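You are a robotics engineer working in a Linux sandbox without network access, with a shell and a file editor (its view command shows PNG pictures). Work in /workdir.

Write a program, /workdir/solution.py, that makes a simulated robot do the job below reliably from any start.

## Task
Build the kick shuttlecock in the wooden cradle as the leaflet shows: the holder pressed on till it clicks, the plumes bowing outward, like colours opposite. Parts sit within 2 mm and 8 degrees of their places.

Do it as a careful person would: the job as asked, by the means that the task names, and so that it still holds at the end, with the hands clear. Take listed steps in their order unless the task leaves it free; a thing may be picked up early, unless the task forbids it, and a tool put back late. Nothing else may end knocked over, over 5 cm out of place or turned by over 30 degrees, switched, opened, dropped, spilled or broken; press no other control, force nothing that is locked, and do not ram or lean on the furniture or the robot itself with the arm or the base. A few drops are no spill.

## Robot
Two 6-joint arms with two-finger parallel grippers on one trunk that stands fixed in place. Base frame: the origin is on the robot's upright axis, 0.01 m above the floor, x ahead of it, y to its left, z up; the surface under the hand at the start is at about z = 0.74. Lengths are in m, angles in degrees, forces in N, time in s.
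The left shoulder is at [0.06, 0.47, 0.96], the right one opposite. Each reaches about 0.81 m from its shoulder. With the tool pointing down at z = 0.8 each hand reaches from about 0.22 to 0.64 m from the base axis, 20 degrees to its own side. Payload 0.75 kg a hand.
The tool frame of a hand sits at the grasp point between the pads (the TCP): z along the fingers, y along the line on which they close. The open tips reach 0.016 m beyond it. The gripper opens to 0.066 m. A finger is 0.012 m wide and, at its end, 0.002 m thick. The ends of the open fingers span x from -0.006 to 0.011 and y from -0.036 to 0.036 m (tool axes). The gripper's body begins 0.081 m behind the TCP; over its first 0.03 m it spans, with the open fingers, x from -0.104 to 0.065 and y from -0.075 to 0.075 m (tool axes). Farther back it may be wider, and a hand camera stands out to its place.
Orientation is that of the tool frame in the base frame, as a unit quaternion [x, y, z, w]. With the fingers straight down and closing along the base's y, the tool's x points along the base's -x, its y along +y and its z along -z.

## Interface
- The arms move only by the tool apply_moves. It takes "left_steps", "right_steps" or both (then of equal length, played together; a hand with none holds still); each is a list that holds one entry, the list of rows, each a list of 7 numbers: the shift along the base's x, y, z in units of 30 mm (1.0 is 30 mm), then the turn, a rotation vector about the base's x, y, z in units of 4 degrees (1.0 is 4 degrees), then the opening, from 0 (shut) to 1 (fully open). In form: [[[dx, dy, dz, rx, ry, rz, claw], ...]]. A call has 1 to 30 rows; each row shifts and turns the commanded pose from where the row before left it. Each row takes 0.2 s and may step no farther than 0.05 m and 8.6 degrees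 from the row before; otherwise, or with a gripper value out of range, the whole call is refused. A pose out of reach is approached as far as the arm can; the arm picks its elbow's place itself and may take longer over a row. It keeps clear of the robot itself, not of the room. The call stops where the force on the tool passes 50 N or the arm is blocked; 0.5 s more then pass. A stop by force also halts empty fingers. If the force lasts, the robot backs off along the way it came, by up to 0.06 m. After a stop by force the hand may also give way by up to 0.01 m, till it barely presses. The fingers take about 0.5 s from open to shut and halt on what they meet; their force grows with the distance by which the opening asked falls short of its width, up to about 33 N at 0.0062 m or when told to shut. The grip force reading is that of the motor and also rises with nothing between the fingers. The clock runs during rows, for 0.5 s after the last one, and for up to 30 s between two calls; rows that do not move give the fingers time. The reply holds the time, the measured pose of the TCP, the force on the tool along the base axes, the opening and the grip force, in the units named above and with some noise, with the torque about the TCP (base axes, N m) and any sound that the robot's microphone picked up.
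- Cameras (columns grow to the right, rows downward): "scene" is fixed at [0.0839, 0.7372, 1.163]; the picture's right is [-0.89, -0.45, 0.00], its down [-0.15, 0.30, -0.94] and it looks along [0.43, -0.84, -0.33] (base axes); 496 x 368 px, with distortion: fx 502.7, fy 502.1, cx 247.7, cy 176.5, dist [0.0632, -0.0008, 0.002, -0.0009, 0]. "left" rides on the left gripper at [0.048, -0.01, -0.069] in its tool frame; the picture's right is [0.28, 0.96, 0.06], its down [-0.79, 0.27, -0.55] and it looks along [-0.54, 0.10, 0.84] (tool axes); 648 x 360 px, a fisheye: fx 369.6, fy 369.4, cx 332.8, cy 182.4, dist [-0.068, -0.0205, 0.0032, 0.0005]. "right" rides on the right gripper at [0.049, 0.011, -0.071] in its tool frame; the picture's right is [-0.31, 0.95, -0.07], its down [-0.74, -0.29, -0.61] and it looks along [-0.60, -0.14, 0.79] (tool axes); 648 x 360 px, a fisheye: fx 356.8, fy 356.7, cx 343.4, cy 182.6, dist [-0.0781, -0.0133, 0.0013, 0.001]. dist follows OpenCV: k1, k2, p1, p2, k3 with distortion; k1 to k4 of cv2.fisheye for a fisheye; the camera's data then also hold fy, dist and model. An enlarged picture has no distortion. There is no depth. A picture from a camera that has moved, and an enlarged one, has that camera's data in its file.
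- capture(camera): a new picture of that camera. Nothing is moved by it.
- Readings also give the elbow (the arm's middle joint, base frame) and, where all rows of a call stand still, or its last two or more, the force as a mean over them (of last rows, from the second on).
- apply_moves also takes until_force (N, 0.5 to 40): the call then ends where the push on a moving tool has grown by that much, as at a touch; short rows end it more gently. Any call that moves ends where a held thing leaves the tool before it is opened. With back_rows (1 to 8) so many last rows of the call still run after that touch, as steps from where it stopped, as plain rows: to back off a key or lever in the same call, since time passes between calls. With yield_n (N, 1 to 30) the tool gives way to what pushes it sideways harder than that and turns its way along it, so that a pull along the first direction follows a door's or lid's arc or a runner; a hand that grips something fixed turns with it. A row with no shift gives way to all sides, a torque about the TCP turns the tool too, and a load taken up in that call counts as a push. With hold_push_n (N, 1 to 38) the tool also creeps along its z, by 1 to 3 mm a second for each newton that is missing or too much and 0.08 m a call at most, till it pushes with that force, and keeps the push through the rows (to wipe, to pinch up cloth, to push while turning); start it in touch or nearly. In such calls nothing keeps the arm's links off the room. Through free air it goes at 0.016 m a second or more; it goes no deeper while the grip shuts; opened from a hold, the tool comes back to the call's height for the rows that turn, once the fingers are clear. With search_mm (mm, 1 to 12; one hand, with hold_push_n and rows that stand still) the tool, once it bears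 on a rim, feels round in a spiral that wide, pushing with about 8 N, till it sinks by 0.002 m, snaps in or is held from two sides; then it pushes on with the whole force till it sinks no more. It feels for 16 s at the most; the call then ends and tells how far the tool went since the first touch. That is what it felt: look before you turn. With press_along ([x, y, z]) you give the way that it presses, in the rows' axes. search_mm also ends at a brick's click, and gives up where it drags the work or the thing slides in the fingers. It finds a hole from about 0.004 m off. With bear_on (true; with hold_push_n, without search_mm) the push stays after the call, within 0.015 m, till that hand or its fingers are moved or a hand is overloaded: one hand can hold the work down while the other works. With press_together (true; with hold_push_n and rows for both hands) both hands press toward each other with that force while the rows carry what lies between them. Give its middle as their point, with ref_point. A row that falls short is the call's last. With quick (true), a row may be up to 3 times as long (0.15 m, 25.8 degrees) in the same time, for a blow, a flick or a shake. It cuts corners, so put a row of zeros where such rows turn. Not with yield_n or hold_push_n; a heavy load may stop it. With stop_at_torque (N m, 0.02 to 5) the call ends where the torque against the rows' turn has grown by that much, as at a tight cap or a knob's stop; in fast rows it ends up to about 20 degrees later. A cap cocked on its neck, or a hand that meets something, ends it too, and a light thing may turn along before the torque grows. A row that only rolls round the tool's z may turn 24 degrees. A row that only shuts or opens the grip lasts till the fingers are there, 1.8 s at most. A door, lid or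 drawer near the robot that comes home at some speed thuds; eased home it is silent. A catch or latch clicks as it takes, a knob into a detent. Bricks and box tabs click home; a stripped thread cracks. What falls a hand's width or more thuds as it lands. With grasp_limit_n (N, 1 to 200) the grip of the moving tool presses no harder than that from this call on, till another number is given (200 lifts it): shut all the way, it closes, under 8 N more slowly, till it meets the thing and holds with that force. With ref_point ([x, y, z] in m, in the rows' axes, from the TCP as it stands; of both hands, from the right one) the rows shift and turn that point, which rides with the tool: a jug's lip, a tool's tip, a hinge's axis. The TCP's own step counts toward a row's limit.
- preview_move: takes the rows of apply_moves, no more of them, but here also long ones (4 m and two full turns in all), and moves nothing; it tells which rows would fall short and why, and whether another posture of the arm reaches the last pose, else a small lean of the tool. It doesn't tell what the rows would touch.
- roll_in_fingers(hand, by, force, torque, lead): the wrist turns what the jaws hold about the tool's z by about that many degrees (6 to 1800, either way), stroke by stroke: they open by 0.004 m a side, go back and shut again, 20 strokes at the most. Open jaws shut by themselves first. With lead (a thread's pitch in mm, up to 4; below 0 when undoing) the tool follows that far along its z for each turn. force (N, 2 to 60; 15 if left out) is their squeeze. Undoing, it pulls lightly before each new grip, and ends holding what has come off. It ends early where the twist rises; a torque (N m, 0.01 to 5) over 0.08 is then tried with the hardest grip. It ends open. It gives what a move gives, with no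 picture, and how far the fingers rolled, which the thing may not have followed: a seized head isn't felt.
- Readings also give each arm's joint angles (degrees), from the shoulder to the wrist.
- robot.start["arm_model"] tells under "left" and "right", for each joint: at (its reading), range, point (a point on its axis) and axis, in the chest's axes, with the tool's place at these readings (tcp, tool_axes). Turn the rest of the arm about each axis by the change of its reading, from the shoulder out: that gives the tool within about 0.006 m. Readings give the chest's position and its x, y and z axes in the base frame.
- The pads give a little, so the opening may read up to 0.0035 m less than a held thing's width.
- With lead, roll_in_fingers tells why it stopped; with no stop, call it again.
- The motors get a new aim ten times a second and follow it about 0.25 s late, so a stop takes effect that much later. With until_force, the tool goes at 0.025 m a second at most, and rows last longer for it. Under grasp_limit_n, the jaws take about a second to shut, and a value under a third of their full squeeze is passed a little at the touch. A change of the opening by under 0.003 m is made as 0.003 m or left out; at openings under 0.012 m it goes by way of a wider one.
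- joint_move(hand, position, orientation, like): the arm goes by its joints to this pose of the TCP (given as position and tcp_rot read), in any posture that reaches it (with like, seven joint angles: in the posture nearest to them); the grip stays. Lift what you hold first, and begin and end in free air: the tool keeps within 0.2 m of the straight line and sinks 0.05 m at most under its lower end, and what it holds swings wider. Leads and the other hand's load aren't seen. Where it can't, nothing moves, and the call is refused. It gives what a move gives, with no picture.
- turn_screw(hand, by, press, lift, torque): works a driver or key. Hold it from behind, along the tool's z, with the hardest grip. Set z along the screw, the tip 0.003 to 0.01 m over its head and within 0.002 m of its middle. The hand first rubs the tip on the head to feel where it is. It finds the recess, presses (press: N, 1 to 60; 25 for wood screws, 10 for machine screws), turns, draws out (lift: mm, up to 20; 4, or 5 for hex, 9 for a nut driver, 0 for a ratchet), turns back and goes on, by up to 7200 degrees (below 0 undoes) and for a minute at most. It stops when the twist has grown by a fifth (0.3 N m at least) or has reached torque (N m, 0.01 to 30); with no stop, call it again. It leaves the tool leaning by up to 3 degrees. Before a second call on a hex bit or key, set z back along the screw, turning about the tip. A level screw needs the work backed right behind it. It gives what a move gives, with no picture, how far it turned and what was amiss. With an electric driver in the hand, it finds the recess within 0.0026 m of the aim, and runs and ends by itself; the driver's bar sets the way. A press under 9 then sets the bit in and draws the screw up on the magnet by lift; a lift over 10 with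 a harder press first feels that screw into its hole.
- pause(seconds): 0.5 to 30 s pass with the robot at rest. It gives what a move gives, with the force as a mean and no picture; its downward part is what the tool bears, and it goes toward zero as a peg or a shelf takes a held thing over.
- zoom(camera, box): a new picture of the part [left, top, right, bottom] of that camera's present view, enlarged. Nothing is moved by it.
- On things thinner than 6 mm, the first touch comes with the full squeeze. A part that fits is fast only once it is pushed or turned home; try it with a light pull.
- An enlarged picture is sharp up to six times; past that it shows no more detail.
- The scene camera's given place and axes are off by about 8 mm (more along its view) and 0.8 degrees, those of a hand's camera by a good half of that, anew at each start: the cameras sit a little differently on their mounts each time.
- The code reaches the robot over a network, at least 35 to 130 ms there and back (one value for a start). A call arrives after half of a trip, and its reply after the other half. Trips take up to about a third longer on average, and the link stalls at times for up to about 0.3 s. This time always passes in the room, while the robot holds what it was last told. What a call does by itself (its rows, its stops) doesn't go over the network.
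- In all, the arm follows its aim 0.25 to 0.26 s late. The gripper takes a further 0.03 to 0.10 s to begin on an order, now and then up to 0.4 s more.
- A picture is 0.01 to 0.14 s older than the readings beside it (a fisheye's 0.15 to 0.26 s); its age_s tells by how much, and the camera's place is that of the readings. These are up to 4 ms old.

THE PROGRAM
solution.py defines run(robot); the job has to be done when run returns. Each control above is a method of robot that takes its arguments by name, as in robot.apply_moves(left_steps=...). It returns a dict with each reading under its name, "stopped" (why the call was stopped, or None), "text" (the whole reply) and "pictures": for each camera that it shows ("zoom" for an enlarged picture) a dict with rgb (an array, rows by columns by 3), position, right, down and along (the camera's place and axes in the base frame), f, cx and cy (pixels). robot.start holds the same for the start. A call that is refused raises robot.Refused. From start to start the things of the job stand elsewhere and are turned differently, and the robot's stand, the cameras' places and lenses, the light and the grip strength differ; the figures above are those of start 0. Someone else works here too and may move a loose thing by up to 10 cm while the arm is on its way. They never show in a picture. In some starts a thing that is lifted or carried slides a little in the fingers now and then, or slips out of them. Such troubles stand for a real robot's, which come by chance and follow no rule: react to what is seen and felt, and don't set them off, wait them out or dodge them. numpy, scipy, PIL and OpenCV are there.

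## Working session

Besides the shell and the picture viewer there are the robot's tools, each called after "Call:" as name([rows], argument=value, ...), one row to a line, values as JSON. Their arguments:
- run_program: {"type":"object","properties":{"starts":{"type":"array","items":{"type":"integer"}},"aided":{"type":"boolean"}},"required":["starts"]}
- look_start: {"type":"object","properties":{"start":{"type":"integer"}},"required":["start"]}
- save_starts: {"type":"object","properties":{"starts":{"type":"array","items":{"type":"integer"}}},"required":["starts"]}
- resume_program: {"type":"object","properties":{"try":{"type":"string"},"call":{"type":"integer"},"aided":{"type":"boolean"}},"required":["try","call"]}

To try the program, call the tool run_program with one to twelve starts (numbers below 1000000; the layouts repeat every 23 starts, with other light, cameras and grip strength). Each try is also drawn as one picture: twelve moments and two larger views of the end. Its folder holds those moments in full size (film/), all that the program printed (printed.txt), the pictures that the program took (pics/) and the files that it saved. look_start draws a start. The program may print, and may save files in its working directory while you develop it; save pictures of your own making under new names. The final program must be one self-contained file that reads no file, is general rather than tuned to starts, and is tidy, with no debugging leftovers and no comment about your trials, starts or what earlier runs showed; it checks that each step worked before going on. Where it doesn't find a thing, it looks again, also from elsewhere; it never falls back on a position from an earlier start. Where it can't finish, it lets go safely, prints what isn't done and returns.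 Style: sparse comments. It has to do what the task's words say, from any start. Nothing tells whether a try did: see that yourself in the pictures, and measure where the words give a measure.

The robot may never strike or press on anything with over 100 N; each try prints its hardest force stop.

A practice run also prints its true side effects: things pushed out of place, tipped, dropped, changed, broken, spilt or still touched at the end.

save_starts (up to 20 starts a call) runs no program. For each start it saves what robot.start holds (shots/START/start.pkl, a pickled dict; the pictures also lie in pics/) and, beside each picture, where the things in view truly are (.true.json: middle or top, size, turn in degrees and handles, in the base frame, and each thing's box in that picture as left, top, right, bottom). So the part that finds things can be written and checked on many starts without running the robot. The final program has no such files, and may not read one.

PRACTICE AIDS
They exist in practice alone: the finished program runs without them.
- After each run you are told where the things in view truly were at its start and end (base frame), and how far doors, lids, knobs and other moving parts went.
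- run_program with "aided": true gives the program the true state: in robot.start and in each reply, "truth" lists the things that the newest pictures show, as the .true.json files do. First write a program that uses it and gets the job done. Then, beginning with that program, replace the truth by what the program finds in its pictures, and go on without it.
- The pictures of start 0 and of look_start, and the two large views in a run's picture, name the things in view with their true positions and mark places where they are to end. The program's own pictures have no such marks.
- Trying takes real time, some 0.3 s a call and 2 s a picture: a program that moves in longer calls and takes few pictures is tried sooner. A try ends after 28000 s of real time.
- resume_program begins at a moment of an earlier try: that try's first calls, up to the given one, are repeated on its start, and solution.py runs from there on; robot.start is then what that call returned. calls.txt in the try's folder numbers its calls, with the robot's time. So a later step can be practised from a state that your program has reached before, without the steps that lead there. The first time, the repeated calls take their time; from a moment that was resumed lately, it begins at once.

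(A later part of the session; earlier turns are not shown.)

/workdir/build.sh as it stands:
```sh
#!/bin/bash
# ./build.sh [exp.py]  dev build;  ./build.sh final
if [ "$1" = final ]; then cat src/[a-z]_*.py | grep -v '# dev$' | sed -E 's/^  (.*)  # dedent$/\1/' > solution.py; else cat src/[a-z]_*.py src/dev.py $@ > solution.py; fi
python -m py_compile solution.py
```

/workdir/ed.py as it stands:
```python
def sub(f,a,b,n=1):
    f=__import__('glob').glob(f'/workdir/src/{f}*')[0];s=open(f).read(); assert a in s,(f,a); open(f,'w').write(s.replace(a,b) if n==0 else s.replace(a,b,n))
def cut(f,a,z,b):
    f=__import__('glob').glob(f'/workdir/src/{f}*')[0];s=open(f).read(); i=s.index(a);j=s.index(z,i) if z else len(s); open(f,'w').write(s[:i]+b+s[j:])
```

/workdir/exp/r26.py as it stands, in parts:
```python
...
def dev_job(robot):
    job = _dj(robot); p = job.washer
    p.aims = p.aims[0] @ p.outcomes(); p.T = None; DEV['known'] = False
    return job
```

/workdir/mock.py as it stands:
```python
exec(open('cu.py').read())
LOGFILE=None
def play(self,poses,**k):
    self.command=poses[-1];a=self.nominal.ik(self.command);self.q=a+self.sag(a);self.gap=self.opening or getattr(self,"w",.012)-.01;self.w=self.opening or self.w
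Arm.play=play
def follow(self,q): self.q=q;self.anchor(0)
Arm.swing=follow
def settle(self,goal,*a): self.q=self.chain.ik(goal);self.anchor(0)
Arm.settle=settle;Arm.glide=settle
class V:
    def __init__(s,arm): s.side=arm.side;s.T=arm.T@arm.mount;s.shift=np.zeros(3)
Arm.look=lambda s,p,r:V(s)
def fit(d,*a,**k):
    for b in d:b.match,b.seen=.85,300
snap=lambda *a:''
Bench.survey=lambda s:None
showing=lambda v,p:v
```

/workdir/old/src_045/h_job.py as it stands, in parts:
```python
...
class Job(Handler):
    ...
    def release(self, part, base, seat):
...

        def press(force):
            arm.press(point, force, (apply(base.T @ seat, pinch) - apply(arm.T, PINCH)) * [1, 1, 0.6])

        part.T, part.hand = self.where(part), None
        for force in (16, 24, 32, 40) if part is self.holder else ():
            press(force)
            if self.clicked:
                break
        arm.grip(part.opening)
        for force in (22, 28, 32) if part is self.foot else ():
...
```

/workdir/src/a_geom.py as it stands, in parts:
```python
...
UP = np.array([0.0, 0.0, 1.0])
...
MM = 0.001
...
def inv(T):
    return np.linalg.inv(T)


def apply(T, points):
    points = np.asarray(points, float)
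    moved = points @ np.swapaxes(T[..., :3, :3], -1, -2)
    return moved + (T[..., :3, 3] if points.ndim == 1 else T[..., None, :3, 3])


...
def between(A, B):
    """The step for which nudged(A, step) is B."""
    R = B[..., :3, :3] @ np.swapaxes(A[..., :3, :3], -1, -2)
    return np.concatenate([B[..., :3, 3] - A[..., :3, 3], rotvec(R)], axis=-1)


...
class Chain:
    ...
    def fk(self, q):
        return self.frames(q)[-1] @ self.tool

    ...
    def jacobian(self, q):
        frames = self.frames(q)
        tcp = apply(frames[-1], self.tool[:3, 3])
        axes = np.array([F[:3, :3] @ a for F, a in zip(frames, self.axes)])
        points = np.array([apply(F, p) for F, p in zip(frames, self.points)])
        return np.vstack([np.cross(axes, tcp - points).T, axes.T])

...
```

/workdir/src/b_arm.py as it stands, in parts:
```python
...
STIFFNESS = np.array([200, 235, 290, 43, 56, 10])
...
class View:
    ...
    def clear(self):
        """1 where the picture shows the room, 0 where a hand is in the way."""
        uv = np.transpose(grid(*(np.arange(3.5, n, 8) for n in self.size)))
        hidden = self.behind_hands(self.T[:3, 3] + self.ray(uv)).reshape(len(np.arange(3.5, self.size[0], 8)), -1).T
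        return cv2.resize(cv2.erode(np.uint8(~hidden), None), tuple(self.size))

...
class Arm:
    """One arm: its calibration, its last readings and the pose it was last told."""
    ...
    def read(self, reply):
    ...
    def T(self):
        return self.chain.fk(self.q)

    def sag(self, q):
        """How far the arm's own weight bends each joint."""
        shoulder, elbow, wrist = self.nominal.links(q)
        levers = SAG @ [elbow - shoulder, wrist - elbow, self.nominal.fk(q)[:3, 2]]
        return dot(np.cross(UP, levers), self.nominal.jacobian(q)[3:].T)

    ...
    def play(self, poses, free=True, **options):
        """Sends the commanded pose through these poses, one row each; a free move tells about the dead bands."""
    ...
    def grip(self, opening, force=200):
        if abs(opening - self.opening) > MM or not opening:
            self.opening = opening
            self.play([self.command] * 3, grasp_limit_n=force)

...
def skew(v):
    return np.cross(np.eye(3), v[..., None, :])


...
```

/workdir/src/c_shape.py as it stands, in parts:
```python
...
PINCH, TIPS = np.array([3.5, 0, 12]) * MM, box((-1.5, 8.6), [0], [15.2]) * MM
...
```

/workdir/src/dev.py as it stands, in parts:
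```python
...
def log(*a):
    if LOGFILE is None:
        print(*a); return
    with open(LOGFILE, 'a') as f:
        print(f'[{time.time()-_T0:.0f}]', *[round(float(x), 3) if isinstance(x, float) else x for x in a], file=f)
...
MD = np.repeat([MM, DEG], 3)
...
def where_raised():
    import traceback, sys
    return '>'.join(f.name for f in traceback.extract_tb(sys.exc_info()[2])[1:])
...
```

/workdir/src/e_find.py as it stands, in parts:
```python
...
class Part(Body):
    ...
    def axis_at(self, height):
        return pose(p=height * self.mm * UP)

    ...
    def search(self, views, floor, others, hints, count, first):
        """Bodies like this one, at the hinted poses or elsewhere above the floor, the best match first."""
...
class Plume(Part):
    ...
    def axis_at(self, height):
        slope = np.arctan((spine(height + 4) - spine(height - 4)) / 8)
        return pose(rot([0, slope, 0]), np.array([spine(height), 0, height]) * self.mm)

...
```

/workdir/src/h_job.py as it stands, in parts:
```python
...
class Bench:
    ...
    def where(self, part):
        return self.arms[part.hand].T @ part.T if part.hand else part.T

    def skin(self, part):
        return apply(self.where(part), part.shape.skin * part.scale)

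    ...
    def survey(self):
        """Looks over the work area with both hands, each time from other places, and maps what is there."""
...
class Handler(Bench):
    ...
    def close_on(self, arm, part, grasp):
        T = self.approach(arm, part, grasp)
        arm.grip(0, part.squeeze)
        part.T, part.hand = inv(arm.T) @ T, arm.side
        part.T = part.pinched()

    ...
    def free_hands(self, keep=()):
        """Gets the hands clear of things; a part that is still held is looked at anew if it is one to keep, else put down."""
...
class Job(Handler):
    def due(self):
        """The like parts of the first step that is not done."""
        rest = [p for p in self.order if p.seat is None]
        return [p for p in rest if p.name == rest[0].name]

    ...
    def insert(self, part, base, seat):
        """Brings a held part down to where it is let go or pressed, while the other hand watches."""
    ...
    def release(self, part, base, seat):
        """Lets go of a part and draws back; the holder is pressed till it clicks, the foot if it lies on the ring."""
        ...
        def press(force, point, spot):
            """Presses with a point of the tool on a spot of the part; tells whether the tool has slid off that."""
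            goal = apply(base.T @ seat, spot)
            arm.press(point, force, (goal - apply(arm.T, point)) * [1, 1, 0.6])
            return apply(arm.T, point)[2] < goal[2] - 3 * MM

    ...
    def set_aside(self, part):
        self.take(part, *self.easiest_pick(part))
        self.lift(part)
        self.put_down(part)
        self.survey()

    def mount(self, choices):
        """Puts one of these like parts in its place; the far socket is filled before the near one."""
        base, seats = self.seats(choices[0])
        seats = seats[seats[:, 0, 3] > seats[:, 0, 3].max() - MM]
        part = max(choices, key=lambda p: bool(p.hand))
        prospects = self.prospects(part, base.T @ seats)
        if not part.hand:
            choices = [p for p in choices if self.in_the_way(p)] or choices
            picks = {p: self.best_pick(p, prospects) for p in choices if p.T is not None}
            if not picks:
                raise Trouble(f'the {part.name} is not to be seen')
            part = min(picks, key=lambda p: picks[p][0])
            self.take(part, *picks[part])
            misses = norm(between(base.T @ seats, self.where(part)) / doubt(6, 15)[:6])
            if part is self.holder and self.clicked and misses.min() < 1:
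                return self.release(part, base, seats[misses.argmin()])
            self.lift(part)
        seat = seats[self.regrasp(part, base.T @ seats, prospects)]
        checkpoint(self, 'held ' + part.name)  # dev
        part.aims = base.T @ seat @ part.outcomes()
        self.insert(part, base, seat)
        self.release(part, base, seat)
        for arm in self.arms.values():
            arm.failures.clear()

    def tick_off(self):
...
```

```bash
cd /workdir && grep  "pressed\|pick feather\|insert feather\|TROUBLE\|NOTE\|held feather" runs/045_start28/log.txt | cut -c1-150 | head -70; echo; grep  "pressed\|pick feather\|insert feather\|TROUBLE\|NOTE\|held feather" runs/046_start28*/log.txt | cut -c1-150
```

```text
[474]   pressed 22 [-0.2  0.3 19.4] [462.07  56.23 788.45] [ 0.76  0.8  -2.3 ]
[682] pick feather holder left 0.391 0.035 [ 0.    0.   17.75] [ 0.12 -0.32 -0.94] [67.67 52.53 62.77  3.65 43.32 -3.6 ]
[700] CHECKPOINT 237 held feather holder
[730] insert feather holder left 0.19121661862221867 [46.7  40.27 73.38 -4.75 46.52 14.84] [ 31.73  46.52  73.01  65.58  53.42 121.68]
[823]   pressed 16 [-1.7  2.4 17.5] [468.96  53.79 811.98] [-0.8   1.17 -4.91]
[843]   pressed 24 [ 4.2 -4.8 16. ] [464.93  56.9  795.91] [-3.57  2.5  -1.57]
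[881]   pressed 32 [-1.6  2.5 25.3] [465.06  56.62 793.72] [ 1.1  -0.95  8.25]
[919]   pressed 40 [-1.4  2.4 30.7] [465.27  56.39 793.19] [ 1.   -0.65  9.32]
[948] TROUBLE the feather holder is not in its place build>mount>release
[1051] pick feather holder left 0.45 0.035 [-0.   -0.   17.75] [-0.   -0.35 -0.94] [ 39.18  46.73  66.7   22.26  53.4  -60.61]
[1084] CHECKPOINT 349 held feather holder
[1104] insert feather holder left 0.22087922748787256 [ 40.86  44.03  66.35  16.82  54.79 -45.91] [ 32.34  42.56  82.86  69.72  50.8  -19.88]
[1178]   pressed 16 [ 0.6 -2.4 17.7] [469.    51.01 810.1 ] [-0.47  1.1  -5.15]
[1206]   pressed 24 [ 6.1 -7.7 15.4] [467.6   55.07 796.01] [-1.33  5.68 -1.15]
[1258]   pressed 32 [ 0.4 -1.6 30. ] [467.86  55.08 795.35] [0.15 0.99 7.35]
[1318]   pressed 40 [ 5.  -6.4 32.9] [467.63  55.01 793.31] [-0.04  1.    7.63]
[1352] TROUBLE the feather holder is not in its place build>mount>release
[1456] pick feather holder left 0.56 0.035 [ 0.    0.   17.75] [-0.03 -0.35 -0.94] [ 38.2   46.98  66.77  23.38  54.74 112.35]
[1493] CHECKPOINT 458 held feather holder
[1556] insert feather holder left 0.27363268465341317 [  49.32   43.51   67.68  -12.05   55.5  -129.11] [  24.94   41.77   84.89   67.23   56.45 -113.
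[1665]   pressed 16 [-1.   1.6 18.6] [465.48  55.14 808.32] [-0.87  0.29 -5.18]
[1690]   pressed 24 [ 6.3 -6.9 19.8] [462.64  55.81 793.71] [-5.34  0.47 -1.24]
[1740]   pressed 32 [-0.9  2.  27.5] [462.86  55.83 793.3 ] [-1.36 -0.45  7.59]
[1798]   pressed 40 [ 5.6 -5.4 31.3] [462.69  55.46 791.13] [-1.45 -0.36  7.71]
[1832] TROUBLE the feather holder is not in its place build>mount>release
[1932] pick feather holder left 0.588 0.035 [ 0.    0.   17.75] [-0.03 -0.35 -0.94] [ 38.17  47.16  66.38  23.48  55.14 112.27]
[1965] CHECKPOINT 577 held feather holder
[1988] insert feather holder left 0.4480877039103296 [ 40.16  38.19  79.52  20.7   38.79 127.52] [  34.52   49.65   73.52   68.39   49.61 -105.98]
[2201]   pressed 16 [ 4.7 -3.4 13.4] [465.72  63.15 801.37] [-0.94  1.41 -3.68]
[2231]   pressed 24 [ 4.7 -2.4 18.6] [465.62  65.77 793.72] [ 0.68 -2.87  3.26]
[2277]   pressed 32 [-1.1  0.6 27.8] [465.9   65.57 793.37] [ 0.79 -5.62  7.8 ]
[2337]   pressed 40 [-1.9  2.3 32.7] [465.55  65.64 791.32] [ 0.74 -5.65  8.04]
[2374] TROUBLE the feather holder is not in its place build>mount>release
[2467] pick feather holder left 0.602 0.035 [ 0.   -0.   17.75] [ 0.33  0.07 -0.94] [ 50.47  49.66  60.84 -16.81  60.39  67.97]
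[2501] CHECKPOINT 741 held feather holder
[2525] insert feather holder left 0.2828212623559135 [ 50.6   46.99  59.55 -16.14  64.49  67.13] [  23.29   53.53   61.27   57.91   71.68 -107.3 ]
[2593]   pressed 16 [-0.2  0.8 19.6] [466.49  55.39 811.63] [-0.42  0.09 -4.12]
[2614]   pressed 24 [ 6.8 -6.7 13.9] [461.41  54.9  795.91] [-0.18 -0.59 -1.54]
[2648]   pressed 32 [-0.6  2.8 25. ] [461.54  54.14 793.95] [4.96 0.3  7.98]
[2684]   pressed 40 [-0.5  3.7 32. ] [461.66  54.19 793.28] [5.25 0.75 8.96]
[2705] TROUBLE the feather holder is not in its place build>mount>release
[2780] pick feather holder left 0.912 0.035 [ 0.    0.   17.75] [-0.2  -0.62 -0.76] [30.89 50.23 68.59 50.32 58.5  77.42]
[2808] CHECKPOINT 842 held feather holder
[2830] insert feather holder left 0.3706928942506358 [32.31 45.99 69.28 45.26 58.12 79.21] [ 70.45  47.15  77.94 -76.1   45.49  19.9 ]
[2988]   pressed 16 [ 0.4 -2.1 15.8] [470.84  64.99 799.01] [ 0.36 -0.03 -4.15]
[3015]   pressed 24 [ 1.  -4.2 19.9] [472.13  66.15 792.25] [-0.23 -0.79  2.86]
[3054]   pressed 32 [ 2.4 -2.7 30.8] [472.13  65.92 790.26] [-1.58 -2.1   6.96]
[3096]   pressed 40 [ 2.7 -1.5 43.2] [472.5   65.78 790.23] [-1.62 -2.08  7.98]
[3123] TROUBLE the feather holder is not in its place build>mount>release
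[3217] pick feather holder right 0.947 0.035 [ 0.    0.   17.75] [ 0.42  0.3  -0.86] [ 56.05  55.21  53.81 -17.25  41.27  28.09]
[3245] CHECKPOINT 970 held feather holder
[3270] insert feather holder right 0.41170006368271816 [ 55.77  49.54  61.22 -17.27  35.21  27.04] [ 21.62  41.46  88.95  74.1   56.07 103.1 ]
[3522]   pressed 16 [-0.6 -1.1 21.3] [464.42  53.92 812.11] [-0.21 -0.14 -4.25]
[3541]   NOTE 2065.2 None snap
[3541]   pressed 24 [ 1.5  1.7 19. ] [460.16  50.48 794.36] [ 0.03 -0.18 -2.58]
[4014] TROUBLE the green plume is not in its place build>mount>release

[336] pick feather holder left 0.363 0.035 [ 0.   -0.   17.75] [ 0.12  0.12 -0.99] [ 29.63  26.1  113.32 -12.15  37.89  85.82]
[362] CHECKPOINT 315 held feather holder
[383] insert feather holder left 0.22762628226268977 [45.1  47.61 57.45  2.08 64.57 -4.7 ] [ 29.36  53.88  62.1   59.67  66.33 -60.42]
[478]   pressed 16 [ 4.  -4.3 18.9] [469.22  52.47 811.62] [-0.84  0.97 -4.5 ]
[507]   NOTE 679.2 None snap
[507]   pressed 24 [ 4.  -4.  15.4] [466.87  55.92 794.22] [-1.73  1.63 -1.86]
```

```bash
cd /workdir && cat > t74.py <<'E'
import glob,re
for f in sorted(glob.glob('runs/0[34]*_start*/log.txt')):
    L=open(f).read().splitlines(); out=[]; on=False
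    for l in L:
        if 'insert feather' in l:
            if out: break
            on=True
        if 'done feather' in l: break
        if on and 'pressed' in l:
            m=re.search(r'pressed (\S+) \[(.*?)\] \[(.*?)\]',l)
            if m: out.append(f"{m[1]}:{float(m[2].split()[2]):.0f}N z{float(m[3].split()[2]):.0f}")
        if on and 'snap' in l and 'NOTE' in l: out.append('*')
    if out and int(f[5:8])>=37 and f[5:8]!='047': print(f[5:].split('/')[0].replace('_start',':'), ' '.join(out))
E
python t74.py
```

```text
037:0 16:18N z800 * 24:21N z796
037:1 * 16:17N z809
037:5 * 16:12N z808
037:6 16:15N z808 24:21N z807 * 32:22N z802
037:7 * 16:13N z804
037:8 * 16:14N z804
038:2 * 16:14N z805
039:10 * 16:12N z814
039:12 16:19N z818 * 24:21N z814
039:13 * 16:17N z807
039:16 * 16:10N z818
039:17 16:17N z830 24:20N z829 * 32:23N z825
039:18 * 16:14N z798
039:19 * 16:12N z817
039:3 * 16:14N z819
039:4 * 16:10N z814
039:9 * 16:13N z812
041:20 16:24N z824 * 24:22N z818
041:21 16:21N z820 * 24:22N z815
041:22 * 16:16N z813
041:27 16:21N z818 * 24:21N z814
041:33 16:20N z819 * 24:22N z814
041:34 * 16:15N z810
041:36 * 16:17N z804
041:40 * 16:17N z823
041:41 * 16:18N z797
043:26 * 16:19N z819
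044:26 * 16:16N z819
045:23 16:21N z799 * 24:23N z794
045:24 16:22N z810 24:28N z809 * 32:29N z804
045:25 * 16:18N z801
045:28 16:18N z812 24:16N z796 32:25N z794 40:31N z793
045:29 16:19N z806 * 24:23N z800
045:30 * 16:18N z802
045:31 16:20N z808 * 24:22N z802
045:32 16:18N z816 * 24:22N z810
045:35 * 16:18N z815
045:49 16:22N z825 24:28N z823 * 32:32N z817
046:28 16:19N z812 * 24:15N z794
```

```bash
cd /workdir && cp old/src_045/h_job.py old/src_045/c_shape.py old/src_045/e_find.py src/ && cat > /tmp/e.py <<'E'
from ed import *
sub('h_', """        self.insert(part, base, seat)
        self.release(part, base, seat)
""", """        self.insert(part, base, seat)
        self.release(part, base, seat)
        for arm in self.arms.values():
            arm.failures.clear()
""")
E
PYTHONPATH=. python /tmp/e.py
cat > exp/brisk.py <<'E'

def _press(self, point, force, shift):
    J = self.chain.jacobian(self.q)
    rows = int(force / 4) + 2
    n = 2 * rows if force < 20 else 3
    force = force if force < 20 else 36
    bend = (J[:3] - skew(self.T[:3, :3] @ point) @ J[3:]).T @ (-force * UP) / STIFFNESS + inv(J)[:, :3] @ shift
    lead = self.lead
    poses = list(self.nominal.fk(np.linspace(self.aim, self.aim + bend, n)))
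    log('  wind', between(poses[0], poses[-1]) / MD)
    self.play(poses + poses[-1:] * 2, free=False)
    log('  pressed', force, self.wrench[:3], self.T[:3, 3] / MM, shift / MM, self.robot.last[self.side + '_gripper_force'])
    poses = list(self.nominal.fk(np.linspace(self.aim, self.q - self.sag(self.q) + lead, rows)))
    self.play(poses + poses[-1:], free=False)
    if force > 20: 
        log('CLICKED', self.clicked); self.clicked = True
Arm.press = _press
_ck = checkpoint
class Enough(BaseException): pass
def run(robot):
    job = dev_job(robot)
    try: job.mount(job.due())
    except Trouble as t: log('TROUBLE', t)
E
./build.sh exp/brisk.py; echo /workdir/runs/045_start28/ck237.pkl > resume.txt
```

```text
(no output)
```

Call:
resume_program(try="045_start28", call=237)

```text
start 28: the program ran to its end; ended at 499 s after 32 calls; force stops 0; side effects: the hand isn't clear of kick holder; picture: runs/048_start28/film.png
truly, at the start (base frame, m): rubber foot middle [0.573, 0.013, 0.762], turned -77.0 degrees; steel washer middle [0.447, 0.185, 0.768], turned -91.0 degrees; red disc middle [0.52, 0.169, 0.768], turned 78.0 degrees; yellow disc middle [0.374, 0.2, 0.768], turned 101.0 degrees; pink plume middle [0.311, 0.007, 0.753], turned -60.0 degrees; green plume middle [0.672, 0.115, 0.753], turned -153.0 degrees; pink plume middle [0.405, 0.019, 0.76], turned -120.0 degrees; green plume middle [0.536, -0.146, 0.753], turned -92.0 degrees; feather holder middle [0.287, -0.105, 0.761], turned -130.0 degrees; feather block middle [0.473, -0.062, 0.759], turned -95.0 degrees; peg board middle [0.453, 0.183, 0.76], turned -102.0 degrees; folded red t-shirt middle [0.542, -0.353, 0.779], turned -93.0 degrees; tension disc middle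 [0.525, 0.304, 0.767], turned 66.0 degrees; folded red t-shirt middle [0.545, -0.349, 0.758], turned -96.0 degrees; tension buffer middle [0.587, 0.276, 0.762], turned 66.0 degrees; tension disc middle [0.551, 0.362, 0.767], turned 66.0 degrees
truly, at the end (base frame, m): rubber foot middle [0.473, 0.053, 0.774], turned -62.0 degrees; steel washer middle [0.473, 0.053, 0.772], turned -65.0 degrees; red disc middle [0.473, 0.053, 0.774], turned 61.0 degrees; yellow disc middle [0.473, 0.053, 0.777], turned 9.0 degrees; pink plume middle [0.311, 0.007, 0.753], turned -60.0 degrees; green plume middle [0.672, 0.115, 0.753], turned -153.0 degrees; pink plume middle [0.405, 0.019, 0.76], turned -120.0 degrees; green plume middle [0.536, -0.146, 0.753], turned -92.0 degrees; feather holder middle [0.472, 0.053, 0.798], turned -108.0 degrees; feather block middle [0.473, -0.062, 0.759], turned -95.0 degrees; peg board middle [0.453, 0.183, 0.76], turned -102.0 degrees; tension disc middle [0.525, 0.304, 0.767], turned 66.0 degrees; tension buffer middle [0.587, 0.276, 0.762], turned 66.0 degrees; thread guide middle [0.654, 0.246, 0.785], turned 66.0 degrees; parts board middle [0.605, 0.303, 0.76], turned -114.0 degrees; folded red t-shirt middle [0.542, -0.353, 0.779], turned -93.0 degrees
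```

```bash
cd /workdir; tail -12 runs/048_start28/log.txt | cut -c1-200
```

```text
[88]   refit feather holder 0.793 327 0 [0.56 0.56 0.74] [ 0.1 -0.1 -0.1  0.6 -0.7  0.7] #5
[88]     off [ 0.16 -0.33  7.33  3.68  5.26 -1.14] [ 1.6 -4.2  4.9] [-0.55  0.27 17.25]
[94]   refit feather holder 0.796 337 0 [0.58 0.58 0.74] [ 0.1 -0.2 -0.3  0.4 -0.2  0.4] #6
[94]     off [ 0.12 -0.29  7.22  4.24  5.79 -1.38] [-6.4  7.7  4. ] [-0.5   0.25 17.42]
[94]   wind [-12.57  12.58 -34.56   2.92   3.16   0.35]
[106]   pressed 16 [ 0.9  0.5 18.1] [469.1   53.65 811.95] [-1.69  1.9  -4.27] 28.2
[112]   wind [-30.73  28.68 -68.31   6.58   7.15   0.79]
[117]   pressed 36 [ 8.8 -9.5 26. ] [463.57  57.68 793.66] [-4.22  2.75 -1.9 ] 27.7
[127] CLICKED False
[138]   refit feather holder 0.701 394 0 [0.59 0.59 0.74] [ 0.4 -0.3 -0.6  0.2  0.2  0.2] #7
[138]     off [ 0.16  0.2   4.89 -2.22 -3.34 -1.76]
[138] TROUBLE the feather holder is not in its place
```

```bash
cd /workdir && for r in 045_start28 046_start28 048_start28 045_start24 045_start49 045_start29; do echo $r; grep -B8 "pressed 16" runs/$r/log.txt | grep "    off\|pressed" | cut -c1-110; done
```

```text
045_start28
[782]     off [-0.67  0.4  17.25 -0.02  0.16 -0.03] [ 0.5 -1.4  1.4] [-0.66  0.37 17.61]
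[797]     off [-0.03  0.03 11.17  0.48  0.65  0.3 ] [-6.1  5.5  1.1] [-0.49  0.01 17.93]
[803]     off [ 0.23 -0.27  8.42  0.98  1.13  0.02] [-6.6  6.9  5. ] [-0.67  0.4  17.81]
[810]     off [ 0.29 -0.37  8.19  1.82  1.89 -0.21] [-7.4  9.   5.5] [-0.69  0.27 17.77]
[823]   pressed 16 [-1.7  2.4 17.5] [468.96  53.79 811.98] [-0.8   1.17 -4.91]
[1137]     off [-0.25 -0.26 17.41  0.55  0.24  0.14] [ 1.4 -0.6  3.3] [ 0.03  0.2  17.17]
[1147]     off [ 0.03  0.08 10.45  1.18  0.66 -0.05] [-0.4  1.   1.2] [-0.01  0.17 17.24]
[1154]     off [ 0.28 -0.33  8.76  1.71  0.81  0.01] [-7.1  7.4  4.7] [-0.03  0.55 17.  ]
[1162]     off [ 0.24 -0.3   8.59  2.43  1.04 -0.09] [-10.    8.1   6.7] [-0.01  0.5  17.02]
[1178]   pressed 16 [ 0.6 -2.4 17.7] [469.    51.01 810.1 ] [-0.47  1.1  -5.15]
[1627]     off [ 0.7   0.12 10.87  0.93  0.7   0.06] [ 0.6  0.3 -0.8] [-0.08 -0.05 17.61]
[1637]     off [-0.38  0.28 10.8   0.95  0.62  0.1 ] [-1.4  4.1 -0.5] [-0.23 -0.08 17.72]
[1644]     off [-0.01  0.1   8.9   0.84  2.81 -0.44] [-5.   8.7  7.8] [-0.16 -0.17 16.75]
[1651]     off [ 0.04  0.04  8.66  0.67  2.9  -0.45] [-8.9  8.8  7. ] [-0.18 -0.15 16.78]
[1665]   pressed 16 [-1.   1.6 18.6] [465.48  55.14 808.32] [-0.87  0.29 -5.18]
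[2159]     off [ 0.56 -0.49 12.48  1.56  1.03 -0.  ] [-6.   4.9  1.4] [-0.12  0.39 17.1 ]
[2176]     off [-0.2   0.05 12.22  1.63  1.27 -0.06] [0. 0. 0.] [-0.09  0.25 17.24]
[2181]     off [ 0.8  -0.32  7.74  3.52  1.48 -0.91] [ 2.7 -1.   6. ] [ 0.34  0.38 16.93]
[2188]     off [ 0.09  1.58  6.42  9.26  3.44 -1.77] [ 3.2 -1.5  6.1] [ 0.15 -0.05 17.26]
[2201]   pressed 16 [ 4.7 -3.4 13.4] [465.72  63.15 801.37] [-0.94  1.41 -3.68]
[2533]     off [ 0.04 -0.77 18.66 -0.01  0.74  0.01] [-0.2  0.3  2.1] [-0.87 -0.29 17.36]
[2562]     off [-0.05 -0.53 17.93 -0.06  0.15 -0.16] [-0.2  0.3  2.1] [-0.73 -0.5  18.31]
[2575]     off [ 0.19 -0.22 11.36  0.3   0.46  0.06] [ 5.1 -4.6 -0.7] [-0.81 -0.56 18.37]
[2581]     off [-0.   -0.17  6.87 -0.49  1.38 -0.96] [ 3.  -4.   7.5] [-0.28 -0.41 17.78]
[2593]   pressed 16 [-0.2  0.8 19.6] [466.49  55.39 811.63] [-0.42  0.09 -4.12]
[2914]     off [ 2.35  1.12 18.1   0.55  1.42  0.09] [-0.8  0.7 -3.3] [-0.02 -0.61 18.49]
[2957]     off [ 2.22  1.88 17.84 -0.32  1.96  0.1 ] [-0.8  0.7 -3.3] [-0.11 -0.56 18.39]
[2967]     off [-0.19  0.08 11.71 -1.02  1.71 -0.17] [ 7.6 -4.  -2.8] [-0.  -0.7 18.5]
[2972]     off [-0.14 -0.33  6.91 -2.05  0.56 -0.28] [ 0.4 -0.3  7. ] [ 0.22 -0.74 18.01]
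[2988]   pressed 16 [ 0.4 -2.1 15.8] [470.84  64.99 799.01] [ 0.36 -0.03 -4.15]
[3466]     off [-0.57 -0.24 15.57  0.26 -0.    0.26] [ 5.3  5.7 -2.9] [-0.54 -1.33 17.51]
[3495]     off [-0.67 -1.35 15.43  0.53  0.06  0.14] [ 5.3  5.7 -2.9] [-0.31 -0.4  17.65]
[3507]     off [-0.15  0.26 11.07  1.81 -0.76  0.11] [-0.2 -2.3  0.4] [-0.14 -0.26 17.76]
[3512]     off [ 0.2   0.47  7.1   1.43 -0.07  0.18] [0.2 1.3 8.6] [ 0.06 -0.06 17.25]
[3522]   pressed 16 [-0.6 -1.1 21.3] [464.42  53.92 812.11] [-0.21 -0.14 -4.25]
046_start28
[434]     off [ 0.   -1.02 16.87 -0.41  0.04 -0.07] [ 0.9 -0.5  1.7] [-0.09  0.08 18.12]
[446]     off [ 0.47 -0.21 11.87 -0.99 -0.9   0.37] [ 1.3 -2.5  0. ] [-0.   -0.05 18.33]
[453]     off [-0.05  0.19  7.49  1.44  1.49 -0.38] [ 4.3 -4.3  2.8] [ 0.    0.14 17.36]
[461]     off [ 0.15  0.12  7.57  2.64  2.88 -0.59] [-8.3  7.4  2.9] [ 0.14  0.07 16.9 ]
[478]   pressed 16 [ 4.  -4.3 18.9] [469.22  52.47 811.62] [-0.84  0.97 -4.5 ]
048_start28
[74]     off [-0.96  1.9  16.59  0.29  0.38  0.09] [-2.1  0.2  1.8] [-0.56  0.19 17.54]
[83]     off [-0.2  -0.13 10.49  0.69  0.68  0.46] [-2.7  3.   0.9] [-0.57  0.26 17.58]
[88]     off [ 0.16 -0.33  7.33  3.68  5.26 -1.14] [ 1.6 -4.2  4.9] [-0.55  0.27 17.25]
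[94]     off [ 0.12 -0.29  7.22  4.24  5.79 -1.38] [-6.4  7.7  4. ] [-0.5   0.25 17.42]
[106]   pressed 16 [ 0.9  0.5 18.1] [469.1   53.65 811.95] [-1.69  1.9  -4.27] 28.2
045_start24
[821]     off [ 0.08  0.15 16.89 -0.35  0.08 -0.47] [-3.1 -3.5 -0.6] [ 0.58  0.08 16.07]
[841]     off [-0.5   0.47 10.64  0.21 -0.38 -0.12] [0.9 2.  0.9] [ 0.52  0.14 16.21]
[850]     off [-0.25  0.36 10.6   0.18 -0.29 -0.08] [0.1 2.2 0.1] [ 0.51  0.14 16.2 ]
[855]     off [-0.03 -0.12  6.5   0.56 -0.56 -0.21] [1.5 1.4 9.5] [ 0.3  -0.03 16.06]
[869]   pressed 16 [-1.  -1.  22.1] [444.3  -91.83 810.3 ] [ 0.15  0.12 -3.9 ]
045_start49
[1106]     off [ 0.24 -0.61 11.59  0.06  0.54 -0.18] [-0.5  1.1  3.2] [-0.23  0.29 17.82]
[1111]     off [-0.42  0.07 10.85  0.34  0.47 -0.48] [-3.3  1.9  1.8] [-0.03 -0.12 18.1 ]
[1116]     off [ 0.1  -0.15  7.67  1.09  1.73 -0.63] [ 0.9 -0.2  5.3] [-0.08  0.07 18.27]
[1122]     off [ 0.11 -0.25  7.54  1.06  1.71 -0.62] [0.  0.8 5.3] [-0.09  0.14 18.31]
[1135]   pressed 16 [ 2.2 -2.1 22.4] [499.02  93.4  824.63] [-0.48  0.73 -4.52]
045_start29
[901]     off [ 0.82 -0.38 17.07 -0.15 -0.35  0.02] [-0.3 -0.4  2.4] [ 0.03  1.07 17.76]
[909]     off [-0.02 -0.46 11.53 -0.06 -0.4  -0.14] [-0.7 -0.6  0.8] [ 0.09  1.12 17.78]
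[914]     off [ 0.26 -0.55  7.43 -0.04 -0.59  0.13] [-3.4  3.9  5.1] [ 0.08  1.18 17.87]
[921]     off [ 0.2  -0.62  6.96 -0.06 -0.7   0.12] [-6.1  4.8  5.6] [ 0.13  1.1  17.9 ]
[933]   pressed 16 [-4.9  3.  18.8] [500.71  46.36 806.47] [-0.01  0.58 -4.18]
```

```bash
cd /workdir; ./build.sh; cat t67.py; OMP_NUM_THREADS=1 python t67.py 047:49 2>&1 | cut -c1-200 | head -40
```

```text
exec(open('mock.py').read())
LOGFILE='/tmp/t67.log'
def jobof(a):
    if ':' in a:
        r='%s_start%s'%tuple(a.split(':')[:2]); n=min(int(f.split('ck')[-1][:-4]) for f in glob.glob(f'runs/{r}/ck*.pkl')) if a.count(':')<2 else int(a.split(':')[2])
        return ckjob(r,n)
    return world(a)
for a in sys.argv[1:]:
    b=jobof(a)
    for arm in b.arms.values(): arm.q=PARK;arm.anchor(0)
    p=max(b.plumes,key=lambda p:b.skin(p)[:,0].mean() if p.T is not None else 0)
    print(a,p.name,'table',b.table,[ (apply(p.T,p.axis_at(h)[:3,3])/MM-[0,0,b.table/MM]).round(0).tolist() for h in (0,11,29,44,52,70,93,107,120)], p.T[:3,0])
    rows=[]
    for askew in p.skews:
        g=grasps(p,askew) if askew else grasps(p)
        for arm in b.arms.values():
            sp=b.space(arm,p,opening=g.opening);T=p.T@g.first
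            c=sp.cost(T,0.04,0.022)
            for k in np.nonzero(c+g.first_cost<30)[0]:
                low=apply(T[k],np.concatenate(hand_shape(g.opening).pieces))[:,2].min()
                q=arm.chain.ik(T[k])
                rows.append((c[k]+g.first_cost[k],arm.side,askew,round(apply(g.first[k],PINCH)[2]/p.mm),'raise %.1f'%((b.table+0.2*MM-low)/MM),'first %.1f'%g.first_cost[k],'strain %.1f'%strain(arm.chain,q),'clear %.1f'%(sp.clearance(q[None])[0]/MM),T[k][:3,2].round(2),T[k][:3,1].round(2),(q/DEG).round(0)))
    rows.sort(key=lambda r:r[0])
    seen={}
    for r in rows:
        key=(r[1],r[3]);seen[key]=seen.get(key,0)+1
        if seen[key]<=3: print('%.1f'%r[0],*r[1:])
047:49 green plume table 0.7602970919329314 [[649.0, 33.0, 3.0], [649.0, 22.0, 5.0], [648.0, 5.0, 10.0], [649.0, -11.0, 12.0], [650.0, -19.0, 13.0], [653.0, -38.0, 14.0], [660.0, -62.0, 13.0], [666.0,
13.7 left -45 11 raise 0.8 first 6.6 strain 4.6 clear -0.5 [ 0.55 -0.54 -0.64] [0.7  0.71 0.01] [ 36.  69.  43.  22.  19. -27.]
19.8 left -30 11 raise 4.2 first 4.1 strain 4.8 clear -2.9 [ 0.61 -0.48 -0.64] [0.76 0.57 0.3 ] [ 37.  68.  45.   4.  16. -27.]
23.7 left -45 11 raise 3.3 first 6.0 strain 5.1 clear -5.4 [ 0.67 -0.42 -0.62] [0.63 0.76 0.17] [ 39.  68.  46. -20.  15.  11.]
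```

```bash
cd /workdir && grep -n "pick green" -A14 runs/047_start49/log.txt | cut -c1-180 | head -40; grep -n "pick green" -A12 runs/045_start49/log.txt | cut -c1-180 | head -30
```

```text
14:[431] pick green plume left 13.727 0.028 [-0.   0.  11.2] [ 0.55 -0.54 -0.64] [ 35.56  68.75  43.26  21.9   18.82 -26.86]
15-[447]   close green plume 0.783 151 [ 0.72 -0.67  1.02 -0.22  0.13 -0.08] #1
16-[450]   close green plume 0.625 48 [ 0.22 -0.74  0.26 -0.32 -0.34  0.3 ] #2
17-[451]   close green plume 0.577 34 [-0.09 -0.83  0.17 -0.31 -0.45  0.52] #3
18-[455]   close green plume 0.563 33 [ 0.12 -0.75  0.13 -0.26 -0.56  0.38] #4
19-[460] TROUBLE the green plume is not where it was expected build>set_aside>lift>check_hold
20-[537] rubber foot [0.83]
21-[538] feather holder [0.82]
22-[538] red disc [0.84]
23-[538] yellow disc [0.86]
24-[539] pink plume [0.76 0.71]
25-[544] green plume [0.73 0.71]
26-[544] steel washer [0.83]
27-[553] CHECKPOINT 129 survey 2 of 25 views
28-[572]   hemmed green plume 5.453 5.453
29:[575] pick green plume left 1.953 0.013 [ 1.83 -0.   44.81] [ 0.26 -0.19 -0.95] [45.48 55.07 56.61 -3.16 49.47  8.42]
30-[590]   close green plume 0.684 161 [-0.43  0.75  0.62 -1.08  0.    0.03] #5
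31-[592]   close green plume 0.724 159 [-0.69  1.22  0.48 -1.23  0.27  0.11] #6
32-[593]   close green plume 0.731 149 [-0.86  1.22  0.7  -1.26  0.58  0.06] #7
33-[597]   close green plume 0.73 143 [-0.88  1.18  0.78 -1.31  0.73  0.06] #8
34-[602]   refit green plume 0.702 109 0 [] [ 0. -0. -0.] #9
35-[602]   hold 1.9 [ 0.71  0.94 -0.39  0.81  0.11  1.09] pinch [ 1.75  0.62 43.96]
36-[602] put down green plume 0.178 [ 0.26  0.22 -0.94  0.34  0.15  0.79] 0.015 0.097
37-[686] rubber foot [0.84]
38-[686] feather holder [0.84]
39-[686] red disc [0.86]
40-[687] yellow disc [0.88]
41-[687] pink plume [0.77 0.72]
42-[698] green plume [0.83 0.66 0.3  0.26 0.22 0.19 0.17 0.15 0.1 ]
43-[698] steel washer [0.86]
14:[387] pick green plume left 13.675 0.028 [-0.   0.  11.2] [ 0.55 -0.53 -0.64] [ 35.56  68.63  43.36  21.89  18.96 -26.8 ]
15-[403]   close green plume 0.791 150 [ 0.64 -0.39  0.17 -0.11  0.03  0.03] #1
16-[405]   close green plume 0.614 43 [ 0.28 -0.48  0.03 -0.16 -0.04  0.28] #2
17-[407]   close green plume 0.63 31 [ 0.16 -0.5  -0.19 -0.28 -0.11  0.37] #3
18-[411]   close green plume 0.604 32 [ 0.13 -0.53 -0.13 -0.27 -0.14  0.36] #4
19-[418]   refit green plume 0.581 34 1 [] [-0.  0. -0.] #5
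20-[418]   hold 3.0 [-1.2  -0.13 -0.44  0.59  0.33 -0.68] pinch [-3.19  0.01 13.97]
21-[422]   refit green plume 0.777 276 0 [] [ 0.   0.   0.  -1.2 -0.3 -1. ] #6
22-[422]   hold 3.0 [-1.77 -0.01  0.71 -0.34 -0.05 -0.07] pinch [-3.8  -0.03 12.92]
23-[426] put down green plume 0.334 [-0.13 -0.75 -0.64  0.36  0.24  0.78] 0.005 0.098
24-[427]   path left 12 -0.0 [14.03 20.  ]
25-[510] rubber foot [0.84]
26-[511] feather holder [0.82]
--
34:[550] pick green plume left 2.034 0.013 [ 1.83  0.   44.81] [ 0.53 -0.11 -0.84] [ 50.95  51.73  67.85 -31.42  38.43  29.15]
35-[567]   close green plume 0.8 147 [-0.33  0.57  0.29 -0.37 -0.25  0.04] #7
36-[569]   close green plume 0.735 137 [-0.59  0.53  0.38 -0.58 -0.18  0.07] #8
37-[570]   close green plume 0.743 130 [-0.71  0.67  0.5  -0.77 -0.05  0.03] #9
38-[574]   close green plume 0.726 124 [-0.96  0.83  0.4  -0.74 -0.07  0.02] #10
39-[578]   refit green plume 0.712 90 0 [] [ 0. -0. -0.] #11
40-[578]   hold 1.9 [-0.82  0.57 -2.17 -1.65  1.96  2.  ] pinch [ 1.99  0.33 44.99]
41-[586]   refit green plume 0.788 343 0 [] [ 0.   0.  -0.   0.1 -0.1  0.5] #12
42-[586]   hold 1.9 [-0.85  0.6  -2.06 -0.87  2.1   1.63] pinch [ 2.01  0.45 44.92]
43-[592] put down green plume 0.274 [ 0.49  0.41 -0.77  0.4   0.15  0.78] 0.013 0.055
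44-[674] rubber foot [0.84]
45-[675] feather holder [0.84]
46-[675] red disc [0.87]
--
258:[1572] pick green plume left 4.442 0.013 [ 0.23  0.   29.53] [ 0.03 -0.12 -0.99] [42.33 34.03 98.12  6.61 41.7  71.41]
259-[1586]   close green plume 0.807 173 [-0.56  0.05 -0.06  0.49 -0.16 -0.02] #102
```

```bash
cd /workdir && cat > /tmp/e.py <<'E'
from ed import *
sub('h_', """        arm.grip(0, part.squeeze)
        part.T, part.hand = inv(arm.T) @ body.T, arm.side
""", """        for opening in np.arange(4 * MM, arm.opening - 3 * MM, 3.2 * MM)[::-1] if arm.opening > part.opening + MM else ():
            arm.grip(opening)
        arm.grip(0, part.squeeze)
        part.T, part.hand = inv(arm.T) @ body.T, arm.side
""")
sub('h_', """        def press(force):
            arm.press(point, force, (apply(base.T @ seat, pinch) - apply(arm.T, PINCH)) * [1, 1, 0.6])

        part.T, part.hand = self.where(part), None
        for force in (16, 24, 32, 40) if part is self.holder else ():
            press(force)
            if self.clicked:
                break
""", """        def way_home():
            return apply(base.T @ seat, pinch) - apply(arm.T, PINCH)

        part.T, part.hand = self.where(part), None
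        for force in (16, 24, 32, 40) if part is self.holder else ():
            arm.press(point, force, way_home())
            if self.clicked or way_home()[2] > 4 * MM:
                break
""")
sub('h_', "            press(force)\n", "            arm.press(point, force, way_home())\n")
sub('b_', "inv(J)[:, :3] @ shift\n", "inv(J)[:, :3] @ (shift * [1, 1, 0.6])\n")
E
PYTHONPATH=. python /tmp/e.py
cat > exp/far_plume.py <<'E'

class Enough(BaseException): pass
_pd = Job.put_down
def _put(self, part):
    log('HELD', part.name, self.far is part or self.tries)
    raise Enough
Job.put_down = _put
def run(robot):
    job = dev_job(robot)
    try:
        for job.tries in range(1, 4):
            try:
                job.free_hands(); job.survey()
                job.far = p = max(job.plumes, key=lambda p: job.skin(p)[:, 0].mean() if p.T is not None else 0)
                log('FAR', np.array([apply(p.T, p.axis_at(h)[:3, 3]) / MM - [0, 0, job.table / MM] for h in (0, 52, 120)]).ravel().round(0))
                job.set_aside(p)
            except Trouble as t:
                log('TROUBLE', t, where_raised())
                for arm in job.arms.values(): arm.failures.append(arm.T)
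    except Enough: pass
E
./build.sh exp/far_plume.py
```

```text
(no output)
```

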